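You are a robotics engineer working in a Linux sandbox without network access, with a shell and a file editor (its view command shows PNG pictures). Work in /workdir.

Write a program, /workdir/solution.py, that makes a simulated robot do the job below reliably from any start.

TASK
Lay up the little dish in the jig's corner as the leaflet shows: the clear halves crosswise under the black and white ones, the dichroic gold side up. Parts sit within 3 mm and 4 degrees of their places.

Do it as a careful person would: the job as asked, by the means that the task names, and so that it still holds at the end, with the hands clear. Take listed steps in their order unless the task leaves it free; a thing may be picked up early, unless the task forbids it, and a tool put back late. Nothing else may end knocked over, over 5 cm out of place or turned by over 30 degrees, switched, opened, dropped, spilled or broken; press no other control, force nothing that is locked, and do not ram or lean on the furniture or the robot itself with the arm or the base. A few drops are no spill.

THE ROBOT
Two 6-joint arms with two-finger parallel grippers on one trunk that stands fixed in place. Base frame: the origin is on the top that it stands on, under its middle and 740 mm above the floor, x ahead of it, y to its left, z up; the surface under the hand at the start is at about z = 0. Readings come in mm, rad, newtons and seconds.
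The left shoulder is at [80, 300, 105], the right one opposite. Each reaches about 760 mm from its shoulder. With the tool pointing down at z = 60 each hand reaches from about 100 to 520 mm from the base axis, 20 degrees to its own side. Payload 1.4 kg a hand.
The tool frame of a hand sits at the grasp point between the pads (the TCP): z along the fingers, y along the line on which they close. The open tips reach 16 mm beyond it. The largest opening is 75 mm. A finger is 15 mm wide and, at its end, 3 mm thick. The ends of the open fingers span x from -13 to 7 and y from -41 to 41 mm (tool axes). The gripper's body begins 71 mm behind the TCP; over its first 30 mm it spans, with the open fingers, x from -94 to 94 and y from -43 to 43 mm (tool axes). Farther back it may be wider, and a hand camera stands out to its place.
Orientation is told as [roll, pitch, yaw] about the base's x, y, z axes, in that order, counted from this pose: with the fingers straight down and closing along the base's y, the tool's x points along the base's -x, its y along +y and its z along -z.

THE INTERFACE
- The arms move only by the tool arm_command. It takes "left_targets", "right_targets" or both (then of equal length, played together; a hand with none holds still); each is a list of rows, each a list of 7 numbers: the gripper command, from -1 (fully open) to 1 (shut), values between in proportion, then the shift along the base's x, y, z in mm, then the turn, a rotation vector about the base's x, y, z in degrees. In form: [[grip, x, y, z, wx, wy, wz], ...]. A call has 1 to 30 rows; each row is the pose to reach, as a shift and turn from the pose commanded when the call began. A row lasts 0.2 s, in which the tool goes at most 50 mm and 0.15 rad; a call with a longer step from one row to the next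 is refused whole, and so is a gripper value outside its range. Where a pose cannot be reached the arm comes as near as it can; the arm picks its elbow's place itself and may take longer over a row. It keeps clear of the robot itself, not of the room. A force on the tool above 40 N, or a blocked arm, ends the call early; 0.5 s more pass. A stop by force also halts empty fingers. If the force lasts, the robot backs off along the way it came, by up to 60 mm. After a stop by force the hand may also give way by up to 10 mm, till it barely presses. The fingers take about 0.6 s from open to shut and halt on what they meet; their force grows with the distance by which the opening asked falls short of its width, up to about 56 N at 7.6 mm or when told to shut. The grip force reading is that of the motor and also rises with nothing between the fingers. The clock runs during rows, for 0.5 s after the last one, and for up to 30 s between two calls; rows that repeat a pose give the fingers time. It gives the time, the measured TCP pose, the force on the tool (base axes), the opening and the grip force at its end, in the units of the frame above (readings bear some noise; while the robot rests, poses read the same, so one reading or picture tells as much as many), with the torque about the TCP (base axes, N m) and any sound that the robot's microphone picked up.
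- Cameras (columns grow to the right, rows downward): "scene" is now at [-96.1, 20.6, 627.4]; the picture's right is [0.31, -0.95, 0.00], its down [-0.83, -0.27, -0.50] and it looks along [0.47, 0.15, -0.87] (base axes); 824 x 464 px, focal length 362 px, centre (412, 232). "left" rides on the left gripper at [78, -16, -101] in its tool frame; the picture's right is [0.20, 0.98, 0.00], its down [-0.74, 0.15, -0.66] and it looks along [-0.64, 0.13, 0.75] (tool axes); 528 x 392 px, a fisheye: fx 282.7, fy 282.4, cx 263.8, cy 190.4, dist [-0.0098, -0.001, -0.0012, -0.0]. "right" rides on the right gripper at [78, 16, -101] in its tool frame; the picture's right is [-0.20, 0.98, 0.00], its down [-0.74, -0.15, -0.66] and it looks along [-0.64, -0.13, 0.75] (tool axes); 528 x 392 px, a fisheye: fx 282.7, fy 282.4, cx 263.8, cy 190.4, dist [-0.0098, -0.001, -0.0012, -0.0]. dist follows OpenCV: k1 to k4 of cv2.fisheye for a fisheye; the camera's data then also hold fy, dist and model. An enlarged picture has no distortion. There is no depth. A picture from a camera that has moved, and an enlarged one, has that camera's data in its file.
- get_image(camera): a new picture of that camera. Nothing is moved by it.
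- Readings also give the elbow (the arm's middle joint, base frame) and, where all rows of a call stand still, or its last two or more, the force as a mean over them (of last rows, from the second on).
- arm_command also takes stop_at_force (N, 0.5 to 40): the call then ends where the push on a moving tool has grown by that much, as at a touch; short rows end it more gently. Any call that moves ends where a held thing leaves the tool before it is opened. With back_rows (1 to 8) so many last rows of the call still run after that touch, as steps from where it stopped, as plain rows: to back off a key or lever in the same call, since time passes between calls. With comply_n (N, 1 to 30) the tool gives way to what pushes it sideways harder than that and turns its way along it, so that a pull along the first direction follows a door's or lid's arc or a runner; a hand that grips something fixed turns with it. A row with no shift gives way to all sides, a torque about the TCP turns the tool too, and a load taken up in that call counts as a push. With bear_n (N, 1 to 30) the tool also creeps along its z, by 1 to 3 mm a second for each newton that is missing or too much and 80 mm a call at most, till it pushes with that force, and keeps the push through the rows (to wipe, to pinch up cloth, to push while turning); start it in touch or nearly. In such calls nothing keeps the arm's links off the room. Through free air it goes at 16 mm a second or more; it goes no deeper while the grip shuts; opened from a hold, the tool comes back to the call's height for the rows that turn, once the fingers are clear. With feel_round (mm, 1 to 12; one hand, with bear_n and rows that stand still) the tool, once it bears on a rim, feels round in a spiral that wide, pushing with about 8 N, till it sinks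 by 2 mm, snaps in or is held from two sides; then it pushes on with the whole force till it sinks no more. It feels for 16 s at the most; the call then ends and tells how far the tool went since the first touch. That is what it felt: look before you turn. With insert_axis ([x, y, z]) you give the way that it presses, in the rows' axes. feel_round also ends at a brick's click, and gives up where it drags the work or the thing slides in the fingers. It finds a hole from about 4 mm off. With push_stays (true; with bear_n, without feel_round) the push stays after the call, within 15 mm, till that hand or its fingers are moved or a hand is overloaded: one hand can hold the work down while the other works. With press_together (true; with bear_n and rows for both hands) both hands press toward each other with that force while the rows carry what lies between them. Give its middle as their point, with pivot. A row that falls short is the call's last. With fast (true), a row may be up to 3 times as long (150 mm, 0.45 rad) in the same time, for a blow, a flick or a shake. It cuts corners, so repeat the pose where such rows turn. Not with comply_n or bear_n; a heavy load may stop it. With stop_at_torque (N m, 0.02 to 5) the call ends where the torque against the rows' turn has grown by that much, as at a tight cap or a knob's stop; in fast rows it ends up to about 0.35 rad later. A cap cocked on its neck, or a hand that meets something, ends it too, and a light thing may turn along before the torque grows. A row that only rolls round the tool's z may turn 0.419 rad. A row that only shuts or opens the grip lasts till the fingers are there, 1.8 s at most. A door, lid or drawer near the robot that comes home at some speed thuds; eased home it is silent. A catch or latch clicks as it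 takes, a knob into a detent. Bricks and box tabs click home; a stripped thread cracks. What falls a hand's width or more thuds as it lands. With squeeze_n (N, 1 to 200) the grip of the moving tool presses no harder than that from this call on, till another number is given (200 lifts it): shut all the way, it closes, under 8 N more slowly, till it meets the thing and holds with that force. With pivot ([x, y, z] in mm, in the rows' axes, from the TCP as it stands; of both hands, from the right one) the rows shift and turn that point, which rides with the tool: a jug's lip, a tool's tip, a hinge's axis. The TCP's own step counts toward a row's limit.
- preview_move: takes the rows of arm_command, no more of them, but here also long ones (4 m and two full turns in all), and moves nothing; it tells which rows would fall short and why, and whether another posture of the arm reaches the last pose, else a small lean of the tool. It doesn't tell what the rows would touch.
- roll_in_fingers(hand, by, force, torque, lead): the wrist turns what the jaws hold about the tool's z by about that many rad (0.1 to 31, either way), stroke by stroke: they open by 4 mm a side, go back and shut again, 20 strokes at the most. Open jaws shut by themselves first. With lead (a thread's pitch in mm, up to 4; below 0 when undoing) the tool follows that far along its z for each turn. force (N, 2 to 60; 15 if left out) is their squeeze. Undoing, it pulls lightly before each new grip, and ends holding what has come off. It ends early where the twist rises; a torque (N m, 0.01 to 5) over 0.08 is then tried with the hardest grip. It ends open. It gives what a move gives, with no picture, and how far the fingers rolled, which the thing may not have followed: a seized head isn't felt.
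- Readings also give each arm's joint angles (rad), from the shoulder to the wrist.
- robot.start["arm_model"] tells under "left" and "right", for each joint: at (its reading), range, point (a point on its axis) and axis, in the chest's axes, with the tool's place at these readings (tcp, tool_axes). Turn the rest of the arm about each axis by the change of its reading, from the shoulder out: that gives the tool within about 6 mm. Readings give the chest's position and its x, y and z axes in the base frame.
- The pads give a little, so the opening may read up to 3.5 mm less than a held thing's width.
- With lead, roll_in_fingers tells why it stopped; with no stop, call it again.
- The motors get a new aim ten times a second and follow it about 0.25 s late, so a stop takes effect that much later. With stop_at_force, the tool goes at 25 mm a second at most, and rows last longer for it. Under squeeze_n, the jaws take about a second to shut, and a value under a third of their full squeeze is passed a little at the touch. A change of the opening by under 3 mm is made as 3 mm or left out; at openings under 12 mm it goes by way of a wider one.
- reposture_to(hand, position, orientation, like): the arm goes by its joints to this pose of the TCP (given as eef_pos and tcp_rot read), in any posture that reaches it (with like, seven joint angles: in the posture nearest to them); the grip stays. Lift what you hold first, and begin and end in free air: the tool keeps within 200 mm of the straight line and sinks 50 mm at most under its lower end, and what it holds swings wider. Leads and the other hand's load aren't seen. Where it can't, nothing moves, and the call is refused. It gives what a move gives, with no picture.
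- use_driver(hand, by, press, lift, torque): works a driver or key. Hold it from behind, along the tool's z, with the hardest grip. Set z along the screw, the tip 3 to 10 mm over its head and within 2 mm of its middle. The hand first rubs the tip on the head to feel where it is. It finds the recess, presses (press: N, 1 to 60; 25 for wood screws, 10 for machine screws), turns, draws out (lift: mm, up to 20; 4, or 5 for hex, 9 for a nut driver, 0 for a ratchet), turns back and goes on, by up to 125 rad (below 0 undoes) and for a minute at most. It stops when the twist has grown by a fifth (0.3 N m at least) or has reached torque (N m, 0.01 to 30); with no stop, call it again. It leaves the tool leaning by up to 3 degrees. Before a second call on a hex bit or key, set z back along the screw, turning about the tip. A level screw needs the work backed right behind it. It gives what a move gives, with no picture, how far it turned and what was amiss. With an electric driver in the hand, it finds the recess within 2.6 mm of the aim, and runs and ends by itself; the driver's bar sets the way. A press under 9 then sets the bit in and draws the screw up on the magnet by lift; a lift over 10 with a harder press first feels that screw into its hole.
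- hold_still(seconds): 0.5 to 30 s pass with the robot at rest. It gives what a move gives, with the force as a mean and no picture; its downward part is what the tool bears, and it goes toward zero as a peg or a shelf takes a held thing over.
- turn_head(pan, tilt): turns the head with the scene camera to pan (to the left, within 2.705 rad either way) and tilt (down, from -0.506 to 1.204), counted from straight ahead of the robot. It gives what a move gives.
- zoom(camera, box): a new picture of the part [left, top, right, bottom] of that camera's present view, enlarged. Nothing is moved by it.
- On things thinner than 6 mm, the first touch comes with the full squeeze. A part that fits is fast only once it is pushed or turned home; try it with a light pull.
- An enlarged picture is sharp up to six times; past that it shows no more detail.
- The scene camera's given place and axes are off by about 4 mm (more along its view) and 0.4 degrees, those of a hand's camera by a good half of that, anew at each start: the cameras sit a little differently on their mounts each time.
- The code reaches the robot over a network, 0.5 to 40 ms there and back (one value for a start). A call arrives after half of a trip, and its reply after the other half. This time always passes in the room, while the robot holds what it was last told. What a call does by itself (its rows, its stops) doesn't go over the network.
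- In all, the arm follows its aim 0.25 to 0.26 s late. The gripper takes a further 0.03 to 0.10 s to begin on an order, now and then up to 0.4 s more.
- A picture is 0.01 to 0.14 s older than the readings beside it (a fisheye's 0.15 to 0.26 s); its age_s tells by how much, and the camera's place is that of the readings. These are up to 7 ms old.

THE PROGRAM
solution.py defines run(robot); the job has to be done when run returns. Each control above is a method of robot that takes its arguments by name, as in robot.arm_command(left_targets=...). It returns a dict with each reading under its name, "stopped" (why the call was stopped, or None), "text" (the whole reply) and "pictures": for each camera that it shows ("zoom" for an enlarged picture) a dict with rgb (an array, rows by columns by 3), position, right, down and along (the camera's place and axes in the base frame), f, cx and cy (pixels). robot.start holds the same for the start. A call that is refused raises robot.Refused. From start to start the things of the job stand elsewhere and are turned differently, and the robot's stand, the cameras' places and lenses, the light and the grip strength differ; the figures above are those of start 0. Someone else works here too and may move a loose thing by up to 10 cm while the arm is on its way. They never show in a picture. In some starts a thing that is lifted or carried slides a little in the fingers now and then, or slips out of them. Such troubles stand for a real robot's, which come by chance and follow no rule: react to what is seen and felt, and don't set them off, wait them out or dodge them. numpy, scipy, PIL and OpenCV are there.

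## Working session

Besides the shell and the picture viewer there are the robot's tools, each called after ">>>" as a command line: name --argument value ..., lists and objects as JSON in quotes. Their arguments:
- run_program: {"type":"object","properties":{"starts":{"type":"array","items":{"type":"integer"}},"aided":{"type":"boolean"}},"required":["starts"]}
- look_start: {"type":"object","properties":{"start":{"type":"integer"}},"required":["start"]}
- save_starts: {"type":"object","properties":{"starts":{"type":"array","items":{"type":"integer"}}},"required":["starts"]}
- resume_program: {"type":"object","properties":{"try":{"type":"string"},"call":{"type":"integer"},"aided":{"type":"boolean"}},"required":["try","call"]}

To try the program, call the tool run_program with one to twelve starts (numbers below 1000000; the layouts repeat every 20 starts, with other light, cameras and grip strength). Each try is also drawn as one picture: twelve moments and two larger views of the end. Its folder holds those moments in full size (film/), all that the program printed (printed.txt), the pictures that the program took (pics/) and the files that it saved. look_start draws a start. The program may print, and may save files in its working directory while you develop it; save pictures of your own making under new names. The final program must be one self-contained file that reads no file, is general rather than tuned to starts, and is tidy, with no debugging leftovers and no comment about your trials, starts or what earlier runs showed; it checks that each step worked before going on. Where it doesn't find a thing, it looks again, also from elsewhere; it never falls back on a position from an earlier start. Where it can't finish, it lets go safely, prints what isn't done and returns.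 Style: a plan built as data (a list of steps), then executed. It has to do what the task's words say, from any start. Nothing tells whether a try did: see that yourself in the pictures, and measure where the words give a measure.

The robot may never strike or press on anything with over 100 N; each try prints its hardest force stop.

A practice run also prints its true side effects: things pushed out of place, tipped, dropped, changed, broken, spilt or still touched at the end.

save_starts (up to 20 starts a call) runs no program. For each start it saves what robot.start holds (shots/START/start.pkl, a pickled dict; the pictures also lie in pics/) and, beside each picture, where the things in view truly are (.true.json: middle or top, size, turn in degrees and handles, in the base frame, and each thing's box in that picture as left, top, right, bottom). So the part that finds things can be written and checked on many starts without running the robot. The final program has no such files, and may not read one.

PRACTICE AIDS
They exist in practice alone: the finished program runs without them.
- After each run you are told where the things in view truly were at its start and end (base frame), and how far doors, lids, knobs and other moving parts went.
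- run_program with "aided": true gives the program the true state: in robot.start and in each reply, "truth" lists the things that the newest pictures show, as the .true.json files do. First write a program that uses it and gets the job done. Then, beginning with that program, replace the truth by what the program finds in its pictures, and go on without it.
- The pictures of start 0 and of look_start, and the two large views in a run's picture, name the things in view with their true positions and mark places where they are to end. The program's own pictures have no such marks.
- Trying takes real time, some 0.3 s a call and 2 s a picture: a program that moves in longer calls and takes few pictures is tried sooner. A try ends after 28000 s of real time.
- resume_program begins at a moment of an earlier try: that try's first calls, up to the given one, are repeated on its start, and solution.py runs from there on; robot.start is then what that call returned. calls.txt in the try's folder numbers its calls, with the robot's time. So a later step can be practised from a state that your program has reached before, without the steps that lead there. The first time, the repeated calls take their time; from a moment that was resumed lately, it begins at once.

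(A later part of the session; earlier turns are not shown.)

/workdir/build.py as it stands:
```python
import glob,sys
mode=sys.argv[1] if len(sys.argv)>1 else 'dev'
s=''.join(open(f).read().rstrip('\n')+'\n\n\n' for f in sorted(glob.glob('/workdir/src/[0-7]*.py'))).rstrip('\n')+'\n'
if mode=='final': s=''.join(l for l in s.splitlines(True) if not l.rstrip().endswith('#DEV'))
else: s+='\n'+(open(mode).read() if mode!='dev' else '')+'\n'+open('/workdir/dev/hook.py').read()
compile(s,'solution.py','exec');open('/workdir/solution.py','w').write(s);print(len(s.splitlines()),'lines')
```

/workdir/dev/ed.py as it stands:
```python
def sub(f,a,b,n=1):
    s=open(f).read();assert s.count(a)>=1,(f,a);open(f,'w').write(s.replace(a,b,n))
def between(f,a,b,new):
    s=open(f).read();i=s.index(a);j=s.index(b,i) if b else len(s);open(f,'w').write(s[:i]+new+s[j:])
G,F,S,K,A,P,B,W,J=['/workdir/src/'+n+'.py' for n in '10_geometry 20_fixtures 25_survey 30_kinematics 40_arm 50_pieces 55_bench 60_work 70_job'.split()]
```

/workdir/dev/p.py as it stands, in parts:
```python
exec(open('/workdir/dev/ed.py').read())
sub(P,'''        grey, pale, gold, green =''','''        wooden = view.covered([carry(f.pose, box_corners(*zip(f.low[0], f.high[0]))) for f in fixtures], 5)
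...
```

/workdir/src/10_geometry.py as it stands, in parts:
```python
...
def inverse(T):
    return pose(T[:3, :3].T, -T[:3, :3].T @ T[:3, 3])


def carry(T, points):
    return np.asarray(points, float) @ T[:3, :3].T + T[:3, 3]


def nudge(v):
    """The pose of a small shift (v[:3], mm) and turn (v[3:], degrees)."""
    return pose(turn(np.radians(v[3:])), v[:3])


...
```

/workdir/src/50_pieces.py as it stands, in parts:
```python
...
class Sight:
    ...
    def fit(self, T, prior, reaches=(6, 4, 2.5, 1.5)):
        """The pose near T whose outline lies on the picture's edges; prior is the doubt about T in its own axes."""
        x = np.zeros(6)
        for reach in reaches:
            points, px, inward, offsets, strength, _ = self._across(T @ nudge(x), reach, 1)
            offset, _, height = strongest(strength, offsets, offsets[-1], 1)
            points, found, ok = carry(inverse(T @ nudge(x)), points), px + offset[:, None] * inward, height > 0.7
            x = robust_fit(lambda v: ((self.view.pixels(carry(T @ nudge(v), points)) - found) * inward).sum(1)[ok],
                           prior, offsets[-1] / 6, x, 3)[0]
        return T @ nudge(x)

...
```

```bash
cd /workdir && cat > /tmp/e.py <<'EOF'
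exec(open('/workdir/dev/ed.py').read())
sub(P,'''            points, found, ok = carry(inverse(T @ nudge(x)), points), px + offset[:, None] * inward, height > 0.7
''','''            ok = height > 0.7
            if self.kind.stuff == "gold" and ok.mean() > 0.9:  # its colour bleeds outward alike on all sides
                offset -= np.clip(offset[ok].mean(), -offsets[-1] / 5, offsets[-1] / 5)
            points, found = carry(inverse(T @ nudge(x)), points), px + offset[:, None] * inward
''')
EOF
python3 /tmp/e.py && python3 build.py && cat src/20_fixtures.py src/25_survey.py src/30_kinematics.py; cat dev/hook.py
```

```text
1966 lines
# ---------------------------------------------------------------- the jig and the rests

# Red less blue of each stuff, roughly: it tells which way an edge between two of them rises.
TABLE, WOOD, PAPER, METAL, MAT = -70, 75, 45, 0, 1
PAPER_TOP, FENCE_TOP, MAT_TOP, RIB_TOP = 12.0, 17.4, 12.0, 19.0
REST_BOXES = [((-135, -62, 0.5), (135, 62, MAT_TOP - 0.2), WOOD), ((-130, -57, MAT_TOP - 0.2), (130, 57, MAT_TOP), MAT)]
# The jig's origin is the fence's inner corner; x runs along one fence, -y along the other.
JIG_BOXES = [((-24.6, -142.5, 0.5), (142.5, 24.6, PAPER_TOP - 0.2), WOOD),
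             ((0, -140, PAPER_TOP - 0.2), (140, 0, PAPER_TOP), PAPER),
             ((-21.7, 0, PAPER_TOP - 0.2), (120.5, 21.7, FENCE_TOP), METAL),
             ((-21.7, -120.5, PAPER_TOP - 0.2), (0, 0, FENCE_TOP), METAL)]
JIG_LINES = [((100.8, 0), (100.8, -100.8)), ((0, -100.8), (100.8, -100.8))]
JIG_SCREWS = [(-10.6, 10.6, 17.9), (105.5, 10.6, 17.9), (-10.6, -105.5, 17.9), (132.5, 12.7, 12.3), (-12.7, -132.5, 12.3)]
SCREW_RADIUS = 2.9


def along(a, b, z, spacing=3.0):
    """Points on a level line, each followed by the line's direction."""
    a, b = np.array(a, float), np.array(b, float)
    n = max(2, int(norm(b - a) / spacing))
    return [(*(a + (b - a) * (k + 0.5) / n), z, *((b - a) / norm(b - a)), 0) for k in range(n)]


def around(centre, radius, n):
    """Points on a level circle, each followed by the circle's direction."""
    angles = np.arange(n) * 2 * np.pi / n
    return [(*(centre + radius * np.array([c, s, 0])), -s, c, 0) for c, s in zip(np.cos(angles), np.sin(angles))]


def round_rectangle(low, high, z, spacing=3.0):
    ring = [low[:2], (high[0], low[1]), high[:2], (low[0], high[1]), low[:2]]
    return [p for a, b in zip(ring, ring[1:]) for p in along(a, b, z, spacing)]


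JIG_MARKS = ([p for a, b in JIG_LINES for p in along(a, b, PAPER_TOP)]
             + [p for screw in JIG_SCREWS for p in around(screw, SCREW_RADIUS, 12)])


class Fixture:
    """The jig or a rest: boxes whose edges are matched to a picture."""

    def __init__(self, name, boxes, where, marks=()):
        self.name, self.pose = name, where
        self.low, self.high, self.stuff = (np.array(v, float) for v in zip(*boxes))
        self.edges = np.array([p for low, high in zip(self.low, self.high)
                               for z in (high[2], low[2])[:1 if high[2] - low[2] < 1 else 2]
                               for p in round_rectangle(low, high, z)])
        self.marks = np.reshape(marks, (-1, 6))
        # Blocks that bear the pieces (pose and size). Till the pieces show where the ribs are, one stands for all.
        self.ribs = [(flat(0, 0, z=MAT_TOP), (260, 114, RIB_TOP - MAT_TOP))] if name == "rest" else []

    @property
    def centre(self):
        return carry(self.pose, (self.low[0] + self.high[0]) / 2)

    def distance(self, point):
        """How far a point is outside the outline, seen from above; negative inside."""
        p = carry(inverse(self.pose), point)[..., :2]
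        return np.maximum(self.low[0, :2] - p, p - self.high[0, :2]).max(-1)

    def blocks(self):
        """All its boxes, each as the pose of the underside's middle and a size."""
        boxes = [(flat(*(low + high)[:2] / 2, z=low[2]), high - low) for low, high in zip(self.low, self.high)]
        return [(self.pose @ where, size) for where, size in boxes + self.ribs]

    def _cast(self, origin, rays):
        """What stuff each ray meets, how far away, and whether on an upright face."""
        rays = np.where(np.abs(rays) < 1e-9, 1e-9, rays)
        a, b = (self.low - origin) / rays[:, None], (self.high - origin) / rays[:, None]
        enter, leave = np.minimum(a, b).max(-1), np.maximum(a, b).min(-1)
        depths = np.where((enter <= leave) & (enter > 0), enter, np.inf)
        box, depth = depths.argmin(1), depths.min(1)
        met = np.isfinite(depth)
        return np.where(met, self.stuff[box], TABLE), depth, met & (origin[2] + depth * rays[:, 2] < self.high[box, 2] - 0.25)

    def _edges(self, view, camera, outline_only):
        """The edge points that a camera at this pose (in the fixture's frame) should see, their pixels, normals and
        steps in colour, and which of them stand alone; the others are on the outline against the table."""
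        px, normals = edge_normals(view, self.edges, camera)
        keep = view.shows(px, 4)
        points, px, normals = self.edges[keep, :3], px[keep], normals[keep]
        eye = camera[:3, 3]
        (far_a, a, b, far_b), _, upright = zip(*(self._cast(eye, view.rays(px + k * normals, camera)) for k in (-2.5, -0.2, 0.2, 2.5)))
        reach, step = norm(points - eye), b - a
        keep = (self._cast(eye, (points - eye) / reach[:, None])[1] > reach - 0.3) & (np.abs(step) > 25)
        alone = (np.maximum(np.abs(far_a - a), np.abs(far_b - b)) <= 0.3 * np.abs(step)) & (not outline_only)
        alone &= (upright[0] == upright[1]) & (upright[2] == upright[3])
        keep &= alone | (a == TABLE) | (b == TABLE)
        return points[keep], px[keep], normals[keep] * np.sign(step[keep])[:, None], np.abs(step[keep]), alone[keep]

    def match(self, view, camera_at, prior, reaches, slack=0.8, cover=()):
        """Fits the unknowns of camera_at(unknowns), the camera's pose in the fixture's frame; cover holds bodies to ignore.

        Returns the unknowns, their covariance and how many of the expected edge points agree (count, share)."""
        warmth = blur(view.rgb[..., 0] - view.rgb[..., 2], 0.7)
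        lightness = blur(view.rgb.mean(2), 0.5)
        off_table = -300 * ramp(blueness(blur(view.rgb, 1)), 0.04, 0.12).astype(np.float32)
        x = np.zeros(len(prior))
        for reach in reaches:
            coarse = reach > 5
            if len(cover) and not coarse:
                view, cover = view.without(view.covered(cover, 5, self.pose @ camera_at(x))), ()
            points, px, normals, step, alone = self._edges(view, camera_at(x), coarse)
            if len(points) < 12:
                return x, prior, 0, 0.0
            found, ok = find_edges(off_table, px, normals, reach, 50)
            if alone.any():
                found[alone], ok[alone] = find_edges(warmth, px[alone], normals[alone], reach, 0.1 * step[alone])
            points, found, normals, expected = points[ok], found[ok], normals[ok], len(px)
            if len(self.marks) and not coarse:
                px, across = edge_normals(view, self.marks, camera_at(x))
                dark, ok = find_edges(lightness, px, across, reach, 3, lines=True)
                ok &= view.shows(px)
                points, found, normals = (np.vstack([a, b[ok]]) for a, b in
                                          ((points, self.marks[:, :3]), (found, dark), (normals, across)))
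                expected += ok.sum()
            x, misses, covariance = robust_fit(
                lambda v: ((view.pixels(points, camera_at(v)) - found) * normals).sum(1), prior, reach / 8, x)
        count = int((np.abs(misses) < slack).sum())
        return x, covariance, count, count / expected


# ---------------------------------------------------------------- finding them with the head camera

TABLE_MIDDLE, TABLE_HALF, SURVEY_GRAIN = flat(300, 0, z=11), (260, 800), 2.0


def stuff_maps(rgb, seen):
    """How much each cell of a top view looks like table, wood, mat and paper."""
    blue = blueness(rgb)
    table, warm = ramp(blue, 0.04, 0.1) * seen, ramp(-blue, 0.035, 0.075) * seen
    level = rgb.sum(2) / np.median(rgb[table > 0.9].sum(1))
    return table, warm, (1 - table) * (1 - warm) * seen * ramp(-level, -0.95, -0.8), (1 - table) * seen * ramp(level, 0.95, 1.15)


def grid(half, grain, yaw):
    """The coordinates of a square kernel's cells in axes turned by yaw."""
    x, y = np.meshgrid(*[np.arange(-int(half / grain), int(half / grain) + 1) * grain] * 2)
    c, s = np.cos(np.radians(yaw)), np.sin(np.radians(yaw))
    return c * x + s * y, c * y - s * x


def mean_over(mask):
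    return (mask / mask.sum()).astype(np.float32)


def correlate(image, kernel):
    return cv2.filter2D(image.astype(np.float32), -1, kernel.astype(np.float32), borderType=cv2.BORDER_CONSTANT)


def jig_score(maps, yaw):
    table, warm, _, light = maps
    x, y = grid(135, SURVEY_GRAIN, yaw)
    d = np.maximum(abs(x), abs(y)) - 83.5
    board, paper, fence = mean_over(d < -1), mean_over((d < 0) & (x > -57) & (y < 57)), mean_over((d < 0) & ((x < -60) | (y > 60)))
    return (correlate(table, mean_over((d > 3) & (d < 12)) - 2 * board) + correlate(warm, 0.5 * paper - 0.3 * fence)
            + correlate(light, 0.5 * board))


def rest_score(maps, yaw):
    table, warm, dark, _ = maps
    x, y = grid(165, SURVEY_GRAIN, yaw)
    d = np.maximum(abs(x) - 135, abs(y) - 62)
    board = mean_over(d < -1)
    return (correlate(table, mean_over((d > 3) & (d < 12)) - 2 * board) + correlate(warm, mean_over((d < 0) & (d > -5)) - 0.5 * board)
            + correlate(dark, 0.5 * mean_over(d < -6)))


def peaks(scores, yaws, frame, grain, apart, count):
    """The best poses in a stack of score maps (one a yaw, centred on frame), with their scores."""
    best, found = scores.max(0), []
    for _ in range(count):
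        row, column = np.unravel_index(best.argmax(), best.shape)
        x, y = (np.array([column, row]) - np.array(best.shape[::-1]) // 2) * grain
        found.append((frame @ flat(x, y, yaws[scores[:, row, column].argmax()]), best[row, column]))
        cv2.circle(best, (int(column), int(row)), int(apart / grain), -99, -1)
    return found


def guess_fixtures(view):
    """Likely jigs and rests in a picture of the whole table, the best first."""
    maps = stuff_maps(*view.top_view(view.rgb, TABLE_MIDDLE, TABLE_HALF, SURVEY_GRAIN))
    ground, guesses = raised(TABLE_MIDDLE, -TABLE_MIDDLE[2, 3]), []
    for name, boxes, marks, score, yaws, count in (("jig", JIG_BOXES, JIG_MARKS, jig_score, range(0, 360, 5), 2),
                                                   ("rest", REST_BOXES, (), rest_score, range(0, 180, 4), 4)):
        scores = np.array([score(maps, yaw) for yaw in yaws])
        middle = flat(*np.add(*boxes[0][:2])[:2] / 2)
        guesses += [Fixture(name, boxes, where @ inverse(middle), marks)
                    for where, value in peaks(scores, yaws, ground, SURVEY_GRAIN, 110, count) if value > 0.7]
    return guesses


def zoom_on(robot, view, points, error):
    """An enlarged picture of the part of the head camera's view that holds these points, the camera's pose set right by error."""
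    px, size = view.pixels(points), np.array(view.free.shape[::-1])
    half = size / 2 * np.clip((np.ptp(px, axis=0) / size).max(), 1 / 6, 1)
    centre = np.clip((px.min(0) + px.max(0)) / 2, half, size - half)
    close = View(robot.zoom(camera="scene", box=[int(v) for v in (*(centre - half), *(centre + half))])["pictures"]["zoom"])
    close.pose = moved(close.pose, error)
    return close


def turn_to_fences(jig, view):
    """The jig's outline is square: of its four quarter turns, takes the one with the fences on the greyest margins."""
    fences = np.array([p[:3] for end in JIG_SCREWS[1:3] for p in along(JIG_SCREWS[0][:2], end[:2], FENCE_TOP)])
    middle, blue = pose(position=jig.centre), blueness(blur(view.rgb, 2))
    jig.pose = max((middle @ flat(0, 0, angle) @ inverse(middle) @ jig.pose for angle in range(0, 360, 90)),
                   key=lambda T: sample(blue, view.pixels(carry(T, fences))[None]).mean())


def find_fixtures(robot, view, error, known):
    """The further jigs and rests in the head camera's view whose edges bear a closer look."""
    found = list(known)
    for guess in guess_fixtures(view):
        alike = sum(other.name == guess.name for other in found)
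        if alike == (1 if guess.name == "jig" else 2) or not all(40 < f.distance(guess.centre) < 700 for f in found):
            continue
        close = zoom_on(robot, view, carry(guess.pose, box_corners(*zip(guess.low[0] - 25, guess.high[0] + 25))), error)
        if guess.name == "jig":
            turn_to_fences(guess, close)
        x, _, count, share = guess.match(close, lambda v: inverse(guess.pose @ flat(*v)) @ close.pose,
                                         spread(8, 8, 4), (16, 8, 5, 4, 3), slack=1.6)
        guess.pose = guess.pose @ flat(*x)
        note("fixture", name=guess.name, at=guess.centre[:2], yaw=yaw_of(guess.pose), x=x, count=count, share=share)  #DEV
        if count > 80 and share > 0.2:
            found.append(guess)
    return found[len(known):]


# ---------------------------------------------------------------- an arm's joints

TIP = pose(position=(1, 0, 16))  # the middle between the fingertips, in the tool frame
TOOL_DOWN = np.diag([-1.0, 1.0, -1.0])
BULK = np.vstack([box_corners((-92, -42, 8), (-43, 0, 43), (-100,)), (78, 0, -117)])  # the gripper's body and the camera
JOINTS = [0, 1, 3, 4, 5, 6]  # the readings that belong to real joints


def tip_reading(reply, side):
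    rotation = Rotation.from_euler("xyz", reply[side + "_tcp_rot"]).as_matrix() @ TOOL_DOWN
    return pose(rotation, reply[side + "_eef_pos"]) @ TIP


class Linkage:
    """Forward and inverse kinematics of the fingertips, from the arm's model."""

    def __init__(self, start, side):
        model = start["arm_model"][side]
        chest = pose(np.array(start["chest axes"]).T, start["chest position"])
        self.home, self.limits = np.array(model["at"])[JOINTS], np.array(model["range"])[JOINTS]
        self.points = carry(chest, np.array(model["point"])[JOINTS])
        axes = np.array(model["axis"])[JOINTS] @ chest[:3, :3].T
        self.axes = axes / norm(axes)[:, None]
        self.tip = tip_reading(start, side)
        self.base = self.points[0] * [1, 1, 0]
        self.span = norm(self.points[2] - self.points[1]) + norm(self.points[3] - self.points[2])

    def forward(self, q):
        """The tips' pose, the Jacobian (mm and degrees a radian) and the joints' places."""
        T, axes, points = np.eye(4), [], []
        for axis, point, angle in zip(self.axes, self.points, q - self.home):
            axes.append(T[:3, :3] @ axis)
            points.append(carry(T, point))
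            R = turn(axis * angle)
            T = T @ pose(R, point - R @ point)
        T, axes, points = T @ self.tip, np.array(axes), np.array(points)
        return T, np.hstack([np.cross(axes, T[:3, 3] - points), np.degrees(axes)]).T, points

    def solve(self, goal, seed=None):
        """Joint angles for a pose of the tips (limits aside), or None."""
        if seed is None:
            seed = self.home.copy()
            out = goal[:3, 3] - self.base
            bearing = np.arctan2(out[1], out[0])
            roll = np.radians(wrap(yaw_of(goal) + 180 - np.degrees(bearing)))
            seed[[0, 5]] = bearing * np.sign(self.axes[0, 2]), roll * np.sign(self.axes[5, 2])
        q, weights = np.array(seed, float), np.array([1, 1, 1, 4, 4, 4])
        for _ in range(25):
            T, J, _ = self.forward(q)
            miss, J = gap(goal, T) * weights, J * weights[:, None]
            if norm(miss) < 0.02:
                return q
            step = np.linalg.solve(J.T @ J + 20 * np.eye(6), J.T @ miss)
            q = q + step * min(1, 0.4 / np.abs(step).max())
        return None

    def room(self, goal):
        """How far the posture for a pose stays from the joints' limits and a straight arm (rad), and the hand from the
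        upper arm (mm)."""
        q = self.solve(goal)
        if q is None:
            return -1.0, 0.0
        _, shoulder, elbow, wrist = self.forward(q)[2][:4]
        bend = 2 * np.arccos(min(1.0, norm(wrist - shoulder) / self.span))
        return (min((q - self.limits[:, 0]).min(), (self.limits[:, 1] - q).min(), (bend - 0.3) / 2),
                norm(carry(goal, BULK)[:, None] - np.linspace(shoulder, elbow, 20)).min())
import pickle, time, traceback
NOTES=[];LINES=[];PICS=[0];QUIET={'stock','move','look','truth','hidden'};SHOTS=[0]
np.set_printoptions(suppress=True,precision=1,linewidth=200)
def note(tag,**k):
    if 'reply' in k: k['reply']={a:b for a,b in k['reply'].items() if a not in('pictures','text','arm_model')}
    k['call']=PICS[0];k['shot']=SHOTS[0];NOTES.append((tag,k))
    if tag not in QUIET or k.get('stopped'):
        LINES.append(' '.join(map(str,(PICS[0],tag,*[f"{a}={b:.2f}" if isinstance(b,(float,np.floating)) else f"{a}={b}" for a,b in k.items() if a not in('shot','call','reply','cover') and not(isinstance(b,np.ndarray) and b.ndim>1)]))))
class Counting:
    def __init__(s,r): s.r=r;s.start=r.start;s.Refused=r.Refused;s.truth=[]
    def __getattr__(s,n):
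        f=getattr(s.r,n)
        def g(**k):
            if PICS[0]>1900: raise RuntimeError('call cap')
            out=f(**k);PICS[0]+=1;SHOTS[0]+=n in('get_image','zoom')
            if out.get('truth'): s.truth=out['truth'];NOTES.append(('truth',dict(call=PICS[0],shot=SHOTS[0],things=out['truth'])))
            return out
        return g
_run=run
def run(robot):
    try: _run(Counting(robot))
    except Exception: print(traceback.format_exc()[-500:])
    pickle.dump(NOTES,open('notes.pkl','wb'))
    open('notes.txt','w').write('\n'.join(LINES)+'\n')
```

>>> run_program --starts '[400,401,403,406,407,409,410,412,413,414,417,418]'

```text
start 400: the program ran to its end; ended at 650 s after 441 calls; force stops 0; side effects: none; picture: runs/030_start400/film.png
truly, at the start (base frame, mm): clear glass half middle [341.0, 563.0, 21.0], turned -87.0 degrees; clear glass half middle [345.0, 473.0, 21.0], turned -87.0 degrees; black glass half middle [349.0, 383.0, 21.0], turned -87.0 degrees; white glass half middle [175.0, 15.0, 21.0], turned -62.0 degrees; broad dichroic bar middle [240.0, -43.0, 21.0], turned -62.0 degrees; slim dichroic bar middle [187.0, -71.0, 21.0], turned -62.0 degrees; dichroic oblong middle [273.0, -105.0, 21.0], turned -62.0 degrees; little dichroic square middle [220.0, -133.0, 21.0], turned -62.0 degrees; turquoise frit pebble middle [299.0, -155.0, 23.0], turned -62.0 degrees; turquoise frit pebble middle [246.0, -183.0, 23.0], turned -62.0 degrees; ribbed sheet rest middle [345.0, 473.0, 10.0], turned -87.0 degrees; sealed aqua frit jar middle [630.0, -220.0, 48.0], turned -102.0 degrees; lay-up leaflet middle [626.0, 140.0, 133.0], turned -79.0 degrees; sealed ivory frit jar middle [660.0, -320.0, 48.0], turned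 -82.0 degrees; ribbed offcut rest middle [222.0, -73.0, 10.0], turned -62.0 degrees
truly, at the end (base frame, mm): clear glass half middle [315.0, 200.0, 14.0], turned 180.0 degrees; clear glass half middle [365.0, 200.0, 14.0], turned 0.0 degrees; black glass half middle [340.0, 225.0, 17.0], turned -90.0 degrees; white glass half middle [340.0, 175.0, 17.0], turned 90.0 degrees; broad dichroic bar middle [377.0, 226.0, 20.0], turned -90.0 degrees; slim dichroic bar middle [302.0, 225.0, 20.0], turned -90.0 degrees; dichroic oblong middle [350.0, 225.0, 20.0], turned -90.0 degrees; little dichroic square middle [322.0, 226.0, 20.0], turned -180.0 degrees; turquoise frit pebble middle [364.0, 174.0, 22.0], turned -32.0 degrees; turquoise frit pebble middle [315.0, 176.0, 22.0], turned 118.0 degrees; ribbed sheet rest middle [345.0, 473.0, 10.0], turned -87.0 degrees; ribbed offcut rest middle [222.0, -73.0, 10.0], turned -62.0 degrees; sealed aqua frit jar middle [630.0, -220.0, 48.0], turned -102.0 degrees; sealed ivory frit jar middle [660.0, -320.0, 48.0], turned -82.0 degrees; lay-up leaflet middle [626.0, 140.0, 133.0], turned -79.0 degrees
The dish is laid up.

start 401: the program ran to its end; ended at 618 s after 432 calls; force stops 0; side effects: none; picture: runs/030_start401/film.png
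truly, at the start (base frame, mm): clear glass half middle [318.0, 377.0, 21.0], turned -84.0 degrees; clear glass half middle [327.0, 287.0, 21.0], turned -84.0 degrees; black glass half middle [337.0, 198.0, 21.0], turned -84.0 degrees; white glass half middle [281.0, -171.0, 21.0], turned -66.0 degrees; broad dichroic bar middle [342.0, -234.0, 21.0], turned -66.0 degrees; slim dichroic bar middle [287.0, -259.0, 21.0], turned -66.0 degrees; dichroic oblong middle [371.0, -298.0, 21.0], turned -66.0 degrees; little dichroic square middle [316.0, -322.0, 21.0], turned -66.0 degrees; turquoise frit pebble middle [394.0, -349.0, 23.0], turned -66.0 degrees; turquoise frit pebble middle [339.0, -373.0, 23.0], turned -66.0 degrees; ribbed sheet rest middle [327.0, 287.0, 10.0], turned -84.0 degrees; ribbed offcut rest middle [322.0, -263.0, 10.0], turned -66.0 degrees; sealed aqua frit jar middle [630.0, -370.0, 48.0], turned -102.0 degrees; sealed ivory frit jar middle [660.0, -470.0, 48.0], turned -82.0 degrees; lay-up leaflet middle [607.0, 8.0, 133.0], turned -106.0 degrees
truly, at the end (base frame, mm): clear glass half middle [315.0, 50.0, 14.0], turned 180.0 degrees; clear glass half middle [365.0, 50.0, 14.0], turned 180.0 degrees; black glass half middle [340.0, 75.0, 17.0], turned -90.0 degrees; white glass half middle [340.0, 25.0, 17.0], turned -90.0 degrees; broad dichroic bar middle [377.0, 76.0, 20.0], turned 90.0 degrees; slim dichroic bar middle [302.0, 75.0, 20.0], turned 90.0 degrees; dichroic oblong middle [350.0, 76.0, 20.0], turned 90.0 degrees; little dichroic square middle [320.0, 75.0, 20.0], turned -90.0 degrees; turquoise frit pebble middle [366.0, 26.0, 22.0], turned -7.0 degrees; turquoise frit pebble middle [314.0, 25.0, 22.0], turned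 -38.0 degrees; ribbed offcut rest middle [322.0, -263.0, 10.0], turned -66.0 degrees; ribbed sheet rest middle [327.0, 287.0, 10.0], turned -84.0 degrees; sealed aqua frit jar middle [630.0, -370.0, 48.0], turned -102.0 degrees; sealed ivory frit jar middle [660.0, -470.0, 48.0], turned -82.0 degrees
The dish is laid up.

start 403: the program ran to its end; ended at 623 s after 426 calls; force stops 0; side effects: none; picture: runs/030_start403/film.png
truly, at the start (base frame, mm): clear glass half middle [299.0, 592.0, 21.0], turned -78.0 degrees; clear glass half middle [318.0, 505.0, 21.0], turned -78.0 degrees; black glass half middle [338.0, 417.0, 21.0], turned -78.0 degrees; white glass half middle [176.0, 61.0, 21.0], turned -64.0 degrees; broad dichroic bar middle [239.0, 0.0, 21.0], turned -64.0 degrees; slim dichroic bar middle [185.0, -26.0, 21.0], turned -64.0 degrees; dichroic oblong middle [269.0, -63.0, 21.0], turned -64.0 degrees; little dichroic square middle [215.0, -89.0, 21.0], turned -64.0 degrees; turquoise frit pebble middle [293.0, -114.0, 23.0], turned -64.0 degrees; turquoise frit pebble middle [239.0, -140.0, 23.0], turned -64.0 degrees; lay-up leaflet middle [590.0, 283.0, 133.0], turned -80.0 degrees; ribbed sheet rest middle [318.0, 505.0, 10.0], turned -78.0 degrees; sealed aqua frit jar middle [630.0, -220.0, 48.0], turned -102.0 degrees; sealed ivory frit jar middle [660.0, -320.0, 48.0], turned -82.0 degrees; ribbed offcut rest middle [220.0, -29.0, 10.0], turned -64.0 degrees
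truly, at the end (base frame, mm): clear glass half middle [315.0, 200.0, 14.0], turned -180.0 degrees; clear glass half middle [365.0, 200.0, 14.0], turned 0.0 degrees; black glass half middle [340.0, 225.0, 17.0], turned -90.0 degrees; white glass half middle [340.0, 175.0, 17.0], turned 90.0 degrees; broad dichroic bar middle [377.0, 224.0, 20.0], turned -90.0 degrees; slim dichroic bar middle [302.0, 225.0, 20.0], turned -90.0 degrees; dichroic oblong middle [350.0, 225.0, 20.0], turned -90.0 degrees; little dichroic square middle [323.0, 225.0, 20.0], turned 180.0 degrees; turquoise frit pebble middle [364.0, 174.0, 22.0], turned -36.0 degrees; turquoise frit pebble middle [315.0, 175.0, 22.0], turned -34.0 degrees; ribbed sheet rest middle [318.0, 505.0, 10.0], turned -78.0 degrees; lay-up leaflet middle [590.0, 283.0, 133.0], turned -80.0 degrees; ribbed offcut rest middle [220.0, -29.0, 10.0], turned -64.0 degrees; sealed aqua frit jar middle [630.0, -220.0, 48.0], turned -102.0 degrees; sealed ivory frit jar middle [660.0, -320.0, 48.0], turned -82.0 degrees
The dish is laid up.

start 406: the program ran to its end; ended at 622 s after 443 calls; force stops 0; side effects: none; picture: runs/030_start406/film.png
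truly, at the start (base frame, mm): clear glass half middle [237.0, 393.0, 21.0], turned -86.0 degrees; clear glass half middle [243.0, 303.0, 21.0], turned -86.0 degrees; black glass half middle [249.0, 213.0, 21.0], turned -86.0 degrees; white glass half middle [290.0, -153.0, 21.0], turned -71.0 degrees; broad dichroic bar middle [345.0, -221.0, 21.0], turned -71.0 degrees; slim dichroic bar middle [289.0, -241.0, 21.0], turned -71.0 degrees; dichroic oblong middle [368.0, -287.0, 21.0], turned -71.0 degrees; little dichroic square middle [312.0, -307.0, 21.0], turned -71.0 degrees; turquoise frit pebble middle [387.0, -340.0, 23.0], turned -71.0 degrees; turquoise frit pebble middle [330.0, -359.0, 23.0], turned -71.0 degrees; ribbed offcut rest middle [323.0, -248.0, 10.0], turned -71.0 degrees; lay-up leaflet middle [525.0, 164.0, 133.0], turned -86.0 degrees; ribbed sheet rest middle [243.0, 303.0, 10.0], turned -86.0 degrees; sealed aqua frit jar middle [580.0, -370.0, 48.0], turned -102.0 degrees; sealed ivory frit jar middle [610.0, -470.0, 48.0], turned -82.0 degrees
truly, at the end (base frame, mm): clear glass half middle [265.0, 50.0, 14.0], turned -180.0 degrees; clear glass half middle [315.0, 50.0, 14.0], turned 180.0 degrees; black glass half middle [290.0, 75.0, 17.0], turned -90.0 degrees; white glass half middle [290.0, 25.0, 17.0], turned -90.0 degrees; broad dichroic bar middle [327.0, 75.0, 20.0], turned 90.0 degrees; slim dichroic bar middle [253.0, 75.0, 20.0], turned 90.0 degrees; dichroic oblong middle [299.0, 76.0, 20.0], turned -90.0 degrees; little dichroic square middle [271.0, 74.0, 20.0], turned -180.0 degrees; turquoise frit pebble middle [316.0, 25.0, 22.0], turned -13.0 degrees; turquoise frit pebble middle [264.0, 24.0, 22.0], turned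 -134.0 degrees; ribbed sheet rest middle [243.0, 303.0, 10.0], turned -86.0 degrees; ribbed offcut rest middle [322.0, -248.0, 10.0], turned -71.0 degrees; sealed aqua frit jar middle [580.0, -370.0, 48.0], turned -102.0 degrees; lay-up leaflet middle [525.0, 164.0, 133.0], turned -86.0 degrees; sealed ivory frit jar middle [610.0, -470.0, 48.0], turned -82.0 degrees
The dish is laid up.

start 407: the program ran to its end; ended at 562 s after 393 calls; force stops 0; side effects: none; picture: runs/030_start407/film.png
truly, at the start (base frame, mm): clear glass half middle [227.0, 8.0, 21.0], turned -118.0 degrees; clear glass half middle [186.0, -72.0, 21.0], turned -118.0 degrees; black glass half middle [144.0, -151.0, 21.0], turned -118.0 degrees; white glass half middle [324.0, -437.0, 21.0], turned -109.0 degrees; broad dichroic bar middle [326.0, -525.0, 21.0], turned -109.0 degrees; slim dichroic bar middle [269.0, -505.0, 21.0], turned -109.0 degrees; dichroic oblong middle [303.0, -591.0, 21.0], turned -109.0 degrees; little dichroic square middle [246.0, -571.0, 21.0], turned -109.0 degrees; turquoise frit pebble middle [285.0, -644.0, 23.0], turned -109.0 degrees; turquoise frit pebble middle [228.0, -624.0, 23.0], turned -109.0 degrees; ribbed offcut rest middle [291.0, -532.0, 10.0], turned -109.0 degrees; ribbed sheet rest middle [186.0, -72.0, 10.0], turned -118.0 degrees
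truly, at the end (base frame, mm): clear glass half middle [315.0, -200.0, 14.0], turned 0.0 degrees; clear glass half middle [365.0, -200.0, 14.0], turned -180.0 degrees; black glass half middle [340.0, -175.0, 17.0], turned 90.0 degrees; white glass half middle [340.0, -226.0, 17.0], turned -90.0 degrees; broad dichroic bar middle [375.0, -176.0, 20.0], turned -90.0 degrees; slim dichroic bar middle [302.0, -175.0, 20.0], turned -90.0 degrees; dichroic oblong middle [348.0, -176.0, 20.0], turned -90.0 degrees; little dichroic square middle [323.0, -174.0, 20.0], turned 180.0 degrees; turquoise frit pebble middle [314.0, -225.0, 22.0], turned -137.0 degrees; turquoise frit pebble middle [365.0, -227.0, 22.0], turned -18.0 degrees; ribbed offcut rest middle [291.0, -532.0, 10.0], turned -109.0 degrees; ribbed sheet rest middle [186.0, -72.0, 10.0], turned -118.0 degrees; lay-up leaflet middle [594.0, -148.0, 133.0], turned -100.0 degrees
The dish is laid up.

start 409: the program ran to its end; ended at 674 s after 451 calls; force stops 0; side effects: none; picture: runs/030_start409/film.png
truly, at the start (base frame, mm): clear glass half middle [248.0, 399.0, 21.0], turned -60.0 degrees; clear glass half middle [294.0, 321.0, 21.0], turned -60.0 degrees; black glass half middle [339.0, 243.0, 21.0], turned -60.0 degrees; white glass half middle [202.0, -147.0, 21.0], turned -60.0 degrees; broad dichroic bar middle [269.0, -203.0, 21.0], turned -60.0 degrees; slim dichroic bar middle [217.0, -233.0, 21.0], turned -60.0 degrees; dichroic oblong middle [303.0, -264.0, 21.0], turned -60.0 degrees; little dichroic square middle [251.0, -294.0, 21.0], turned -60.0 degrees; turquoise frit pebble middle [331.0, -313.0, 23.0], turned -60.0 degrees; turquoise frit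 pebble middle [279.0, -343.0, 23.0], turned -60.0 degrees; ribbed sheet rest middle [294.0, 321.0, 10.0], turned -60.0 degrees; ribbed offcut rest middle [252.0, -234.0, 10.0], turned -60.0 degrees; sealed aqua frit jar middle [630.0, -370.0, 48.0], turned -102.0 degrees; lay-up leaflet middle [602.0, -43.0, 133.0], turned -100.0 degrees; sealed ivory frit jar middle [660.0, -470.0, 48.0], turned -82.0 degrees
truly, at the end (base frame, mm): clear glass half middle [315.0, 50.0, 14.0], turned -180.0 degrees; clear glass half middle [365.0, 50.0, 14.0], turned 180.0 degrees; black glass half middle [340.0, 75.0, 17.0], turned -90.0 degrees; white glass half middle [340.0, 25.0, 17.0], turned -90.0 degrees; broad dichroic bar middle [376.0, 74.0, 20.0], turned 90.0 degrees; slim dichroic bar middle [302.0, 75.0, 20.0], turned 90.0 degrees; dichroic oblong middle [349.0, 77.0, 20.0], turned 90.0 degrees; little dichroic square middle [320.0, 75.0, 20.0], turned -90.0 degrees; turquoise frit pebble middle [366.0, 25.0, 22.0], turned -1.0 degrees; turquoise frit pebble middle [315.0, 25.0, 22.0], turned -31.0 degrees; ribbed sheet rest middle [294.0, 321.0, 10.0], turned -60.0 degrees; ribbed offcut rest middle [252.0, -234.0, 10.0], turned -60.0 degrees; sealed aqua frit jar middle [630.0, -370.0, 48.0], turned -102.0 degrees; sealed ivory frit jar middle [660.0, -470.0, 48.0], turned -82.0 degrees
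The dish is laid up.

start 410: the program ran to its end; ended at 825 s after 567 calls; force stops 0; side effects: none; picture: runs/030_start410/film.png
truly, at the start (base frame, mm): clear glass half middle [380.0, 537.0, 21.0], turned -93.0 degrees; clear glass half middle [375.0, 447.0, 21.0], turned -93.0 degrees; black glass half middle [371.0, 357.0, 21.0], turned -93.0 degrees; white glass half middle [230.0, 1.0, 21.0], turned -115.0 degrees; broad dichroic bar middle [223.0, -86.0, 21.0], turned -115.0 degrees; slim dichroic bar middle [169.0, -61.0, 21.0], turned -115.0 degrees; dichroic oblong middle [194.0, -150.0, 21.0], turned -115.0 degrees; little dichroic square middle [139.0, -125.0, 21.0], turned -115.0 degrees; turquoise frit pebble middle [170.0, -201.0, 23.0], turned -115.0 degrees; turquoise frit pebble middle [116.0, -176.0, 23.0], turned -115.0 degrees; ribbed sheet rest middle [375.0, 447.0, 10.0], turned -93.0 degrees; lay-up leaflet middle [587.0, 210.0, 133.0], turned -87.0 degrees; sealed aqua frit jar middle [630.0, -220.0, 48.0], turned -102.0 degrees; sealed ivory frit jar middle [660.0, -320.0, 48.0], turned -82.0 degrees; ribbed offcut rest middle [188.0, -90.0, 10.0], turned -115.0 degrees
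truly, at the end (base frame, mm): clear glass half middle [315.0, 200.0, 14.0], turned 180.0 degrees; clear glass half middle [365.0, 200.0, 14.0], turned 0.0 degrees; black glass half middle [340.0, 225.0, 17.0], turned -90.0 degrees; white glass half middle [340.0, 175.0, 17.0], turned -90.0 degrees; broad dichroic bar middle [377.0, 225.0, 20.0], turned -90.0 degrees; slim dichroic bar middle [302.0, 225.0, 20.0], turned -90.0 degrees; dichroic oblong middle [350.0, 225.0, 20.0], turned -90.0 degrees; little dichroic square middle [323.0, 226.0, 20.0], turned 180.0 degrees; turquoise frit pebble middle [365.0, 174.0, 22.0], turned 6.0 degrees; turquoise frit pebble middle [315.0, 175.0, 22.0], turned -84.0 degrees; ribbed sheet rest middle [375.0, 447.0, 10.0], turned -93.0 degrees; ribbed offcut rest middle [188.0, -90.0, 10.0], turned -115.0 degrees; lay-up leaflet middle [587.0, 210.0, 133.0], turned -87.0 degrees; sealed aqua frit jar middle [630.0, -220.0, 48.0], turned -102.0 degrees; sealed ivory frit jar middle [660.0, -320.0, 48.0], turned -82.0 degrees
The dish is laid up.

start 412: the program ran to its end; ended at 1251 s after 698 calls; force stops 0; side effects: none; picture: runs/030_start412/film.png
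truly, at the start (base frame, mm): clear glass half middle [274.0, 355.0, 21.0], turned -108.0 degrees; clear glass half middle [246.0, 270.0, 21.0], turned -108.0 degrees; black glass half middle [218.0, 184.0, 21.0], turned -108.0 degrees; white glass half middle [322.0, -216.0, 21.0], turned -94.0 degrees; broad dichroic bar middle [347.0, -299.0, 21.0], turned -94.0 degrees; slim dichroic bar middle [287.0, -295.0, 21.0], turned -94.0 degrees; dichroic oblong middle [342.0, -369.0, 21.0], turned -94.0 degrees; little dichroic square middle [282.0, -365.0, 21.0], turned -94.0 degrees; turquoise frit pebble middle [339.0, -425.0, 23.0], turned -94.0 degrees; turquoise frit pebble middle [279.0, -421.0, 23.0], turned -94.0 degrees; ribbed offcut rest middle [316.0, -315.0, 10.0], turned -94.0 degrees; ribbed sheet rest middle [246.0, 270.0, 10.0], turned -108.0 degrees; sealed aqua frit jar middle [630.0, -420.0, 48.0], turned -102.0 degrees; lay-up leaflet middle [557.0, -12.0, 133.0], turned -80.0 degrees; sealed ivory frit jar middle [660.0, -520.0, 48.0], turned -82.0 degrees
truly, at the end (base frame, mm): clear glass half middle [315.0, 0.0, 14.0], turned 180.0 degrees; clear glass half middle [365.0, 0.0, 14.0], turned 180.0 degrees; black glass half middle [340.0, 25.0, 17.0], turned 90.0 degrees; white glass half middle [340.0, -25.0, 17.0], turned -90.0 degrees; broad dichroic bar middle [375.0, 26.0, 20.0], turned 90.0 degrees; slim dichroic bar middle [301.0, 25.0, 20.0], turned 90.0 degrees; dichroic oblong middle [349.0, 26.0, 20.0], turned -90.0 degrees; little dichroic square middle [323.0, 25.0, 20.0], turned -180.0 degrees; turquoise frit pebble middle [366.0, -26.0, 22.0], turned -43.0 degrees; turquoise frit pebble middle [314.0, -24.0, 22.0],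 turned -124.0 degrees; ribbed offcut rest middle [316.0, -315.0, 10.0], turned -94.0 degrees; ribbed sheet rest middle [247.0, 281.0, 10.0], turned -108.0 degrees; sealed aqua frit jar middle [630.0, -420.0, 48.0], turned -102.0 degrees; sealed ivory frit jar middle [660.0, -520.0, 48.0], turned -82.0 degrees
Starting over with this step: the black half slipped out of the fingers.
Starting over with this step: something is under the fingers.
The dish is laid up.

start 413: the program ran to its end; ended at 611 s after 426 calls; force stops 0; side effects: none; picture: runs/030_start413/film.png
truly, at the start (base frame, mm): clear glass half middle [223.0, 87.0, 21.0], turned -103.0 degrees; clear glass half middle [202.0, 0.0, 21.0], turned -103.0 degrees; black glass half middle [181.0, -88.0, 21.0], turned -103.0 degrees; white glass half middle [303.0, -376.0, 21.0], turned -80.0 degrees; broad dichroic bar middle [347.0, -452.0, 21.0], turned -80.0 degrees; slim dichroic bar middle [288.0, -462.0, 21.0], turned -80.0 degrees; dichroic oblong middle [359.0, -521.0, 21.0], turned -80.0 degrees; little dichroic square middle [300.0, -531.0, 21.0], turned -80.0 degrees; turquoise frit pebble middle [369.0, -576.0, 23.0], turned -80.0 degrees; turquoise frit pebble middle [310.0, -586.0, 23.0], turned -80.0 degrees; ribbed offcut rest middle [320.0, -475.0, 10.0], turned -80.0 degrees; ribbed sheet rest middle [202.0, 0.0, 10.0], turned -103.0 degrees; sealed aqua frit jar middle [630.0, -620.0, 48.0], turned -102.0 degrees
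truly, at the end (base frame, mm): clear glass half middle [315.0, -200.0, 14.0], turned 0.0 degrees; clear glass half middle [365.0, -200.0, 14.0], turned 0.0 degrees; black glass half middle [340.0, -175.0, 17.0], turned 90.0 degrees; white glass half middle [340.0, -226.0, 17.0], turned -90.0 degrees; broad dichroic bar middle [375.0, -176.0, 20.0], turned -90.0 degrees; slim dichroic bar middle [302.0, -175.0, 20.0], turned -90.0 degrees; dichroic oblong middle [350.0, -174.0, 20.0], turned -90.0 degrees; little dichroic square middle [322.0, -174.0, 20.0], turned 179.0 degrees; turquoise frit pebble middle [366.0, -226.0, 22.0], turned -19.0 degrees; turquoise frit pebble middle [314.0, -225.0, 22.0], turned -107.0 degrees; ribbed offcut rest middle [320.0, -475.0, 10.0], turned -80.0 degrees; lay-up leaflet middle [573.0, -312.0, 133.0], turned -100.0 degrees; ribbed sheet rest middle [202.0, 0.0, 10.0], turned -103.0 degrees
The dish is laid up.

start 414: the program ran to its end; ended at 611 s after 427 calls; force stops 0; side effects: none; picture: runs/030_start414/film.png
truly, at the start (base frame, mm): clear glass half middle [312.0, 382.0, 21.0], turned -117.0 degrees; clear glass half middle [271.0, 302.0, 21.0], turned -117.0 degrees; black glass half middle [230.0, 222.0, 21.0], turned -117.0 degrees; white glass half middle [195.0, -191.0, 21.0], turned -62.0 degrees; broad dichroic bar middle [260.0, -249.0, 21.0], turned -62.0 degrees; slim dichroic bar middle [207.0, -278.0, 21.0], turned -62.0 degrees; dichroic oblong middle [292.0, -311.0, 21.0], turned -62.0 degrees; little dichroic square middle [239.0, -339.0, 21.0], turned -62.0 degrees; turquoise frit pebble middle [319.0, -361.0, 23.0], turned -62.0 degrees; turquoise frit pebble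 middle [266.0, -389.0, 23.0], turned -62.0 degrees; ribbed sheet rest middle [271.0, 302.0, 10.0], turned -117.0 degrees; ribbed offcut rest middle [242.0, -279.0, 10.0], turned -62.0 degrees; lay-up leaflet middle [521.0, 130.0, 133.0], turned -87.0 degrees; sealed aqua frit jar middle [580.0, -370.0, 48.0], turned -102.0 degrees; sealed ivory frit jar middle [610.0, -470.0, 48.0], turned -82.0 degrees
truly, at the end (base frame, mm): clear glass half middle [265.0, 50.0, 14.0], turned 180.0 degrees; black glass half middle [290.0, 75.0, 17.0], turned -90.0 degrees; white glass half middle [290.0, 25.0, 17.0], turned -90.0 degrees; broad dichroic bar middle [325.0, 75.0, 20.0], turned 90.0 degrees; slim dichroic bar middle [251.0, 75.0, 20.0], turned 90.0 degrees; dichroic oblong middle [299.0, 76.0, 20.0], turned 90.0 degrees; little dichroic square middle [271.0, 75.0, 20.0], turned -90.0 degrees; turquoise frit pebble middle [316.0, 25.0, 22.0], turned -2.0 degrees; turquoise frit pebble middle [265.0, 26.0, 22.0], turned -62.0 degrees; ribbed sheet rest middle [271.0, 302.0, 10.0], turned -117.0 degrees; ribbed offcut rest middle [241.0, -279.0, 10.0], turned -62.0 degrees; sealed aqua frit jar middle [580.0, -370.0, 48.0], turned -102.0 degrees; lay-up leaflet middle [521.0, 130.0, 133.0], turned -87.0 degrees; sealed ivory frit jar middle [610.0, -470.0, 48.0], turned -82.0 degrees
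The dish is laid up.

start 417: the program ran to its end; ended at 660 s after 459 calls; force stops 0; side effects: none; picture: runs/030_start417/film.png
truly, at the start (base frame, mm): clear glass half middle [347.0, 519.0, 21.0], turned -74.0 degrees; clear glass half middle [372.0, 432.0, 21.0], turned -74.0 degrees; black glass half middle [398.0, 346.0, 21.0], turned -74.0 degrees; white glass half middle [259.0, -43.0, 21.0], turned -99.0 degrees; broad dichroic bar middle [276.0, -128.0, 21.0], turned -99.0 degrees; slim dichroic bar middle [217.0, -119.0, 21.0], turned -99.0 degrees; dichroic oblong middle [266.0, -197.0, 21.0], turned -99.0 degrees; little dichroic square middle [206.0, -188.0, 21.0], turned -99.0 degrees; turquoise frit pebble middle [257.0, -253.0, 23.0], turned -99.0 degrees; turquoise frit pebble middle [198.0, -244.0, 23.0], turned -99.0 degrees; ribbed sheet rest middle [372.0, 432.0, 10.0], turned -74.0 degrees; sealed aqua frit jar middle [630.0, -270.0, 48.0], turned -102.0 degrees; ribbed offcut rest middle [244.0, -141.0, 10.0], turned -99.0 degrees; lay-up leaflet middle [627.0, 180.0, 133.0], turned -83.0 degrees; sealed ivory frit jar middle [660.0, -370.0, 48.0], turned -82.0 degrees
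truly, at the end (base frame, mm): clear glass half middle [315.0, 150.0, 14.0], turned 180.0 degrees; clear glass half middle [365.0, 150.0, 14.0], turned 180.0 degrees; black glass half middle [340.0, 175.0, 17.0], turned -90.0 degrees; white glass half middle [338.0, 125.0, 17.0], turned -90.0 degrees; broad dichroic bar middle [376.0, 175.0, 20.0], turned -91.0 degrees; slim dichroic bar middle [302.0, 174.0, 20.0], turned -91.0 degrees; dichroic oblong middle [349.0, 175.0, 20.0], turned 90.0 degrees; little dichroic square middle [323.0, 175.0, 20.0], turned 0.0 degrees; turquoise frit pebble middle [365.0, 124.0, 22.0], turned -10.0 degrees; turquoise frit pebble middle [315.0, 125.0, 22.0], turned -133.0 degrees; ribbed sheet rest middle [372.0, 432.0, 10.0], turned -74.0 degrees; ribbed offcut rest middle [244.0, -141.0, 10.0], turned -99.0 degrees; sealed aqua frit jar middle [630.0, -270.0, 48.0], turned -102.0 degrees; lay-up leaflet middle [627.0, 180.0, 133.0], turned -83.0 degrees; sealed ivory frit jar middle [660.0, -370.0, 48.0], turned -82.0 degrees
Starting over with this step: something is under the fingers.
The dish is laid up.

start 418: the program ran to its end; ended at 603 s after 428 calls; force stops 0; side effects: none; picture: runs/030_start418/film.png
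truly, at the start (base frame, mm): clear glass half middle [257.0, 379.0, 21.0], turned -65.0 degrees; clear glass half middle [296.0, 298.0, 21.0], turned -65.0 degrees; black glass half middle [335.0, 217.0, 21.0], turned -65.0 degrees; white glass half middle [404.0, -121.0, 21.0], turned -106.0 degrees; broad dichroic bar middle [410.0, -208.0, 21.0], turned -106.0 degrees; slim dichroic bar middle [353.0, -192.0, 21.0], turned -106.0 degrees; dichroic oblong middle [391.0, -276.0, 21.0], turned -106.0 degrees; little dichroic square middle [333.0, -259.0, 21.0], turned -106.0 degrees; turquoise frit pebble middle [375.0, -330.0, 23.0], turned -106.0 degrees; turquoise frit pebble middle [318.0, -313.0, 23.0], turned -106.0 degrees; ribbed offcut rest middle [377.0, -217.0, 10.0], turned -106.0 degrees; ribbed sheet rest middle [296.0, 298.0, 10.0], turned -65.0 degrees; sealed aqua frit jar middle [630.0, -370.0, 48.0], turned -102.0 degrees; lay-up leaflet middle [611.0, 134.0, 133.0], turned -91.0 degrees; sealed ivory frit jar middle [660.0, -470.0, 48.0], turned -82.0 degrees
truly, at the end (base frame, mm): clear glass half middle [315.0, 50.0, 14.0], turned 180.0 degrees; clear glass half middle [365.0, 50.0, 14.0], turned 180.0 degrees; black glass half middle [340.0, 75.0, 17.0], turned -90.0 degrees; white glass half middle [340.0, 25.0, 17.0], turned -90.0 degrees; broad dichroic bar middle [376.0, 74.0, 20.0], turned -90.0 degrees; slim dichroic bar middle [302.0, 76.0, 20.0], turned -90.0 degrees; dichroic oblong middle [350.0, 75.0, 20.0], turned -90.0 degrees; little dichroic square middle [323.0, 75.0, 20.0], turned 180.0 degrees; turquoise frit pebble middle [315.0, 26.0, 22.0], turned 164.0 degrees; turquoise frit pebble middle [366.0, 26.0, 22.0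], turned -16.0 degrees; ribbed sheet rest middle [296.0, 298.0, 10.0], turned -65.0 degrees; ribbed offcut rest middle [377.0, -217.0, 10.0], turned -106.0 degrees; sealed aqua frit jar middle [630.0, -370.0, 48.0], turned -102.0 degrees; lay-up leaflet middle [611.0, 134.0, 133.0], turned -91.0 degrees; sealed ivory frit jar middle [660.0, -470.0, 48.0], turned -82.0 degrees
Starting over with this step: the clear half slipped out of the fingers.
The dish is laid up.
```

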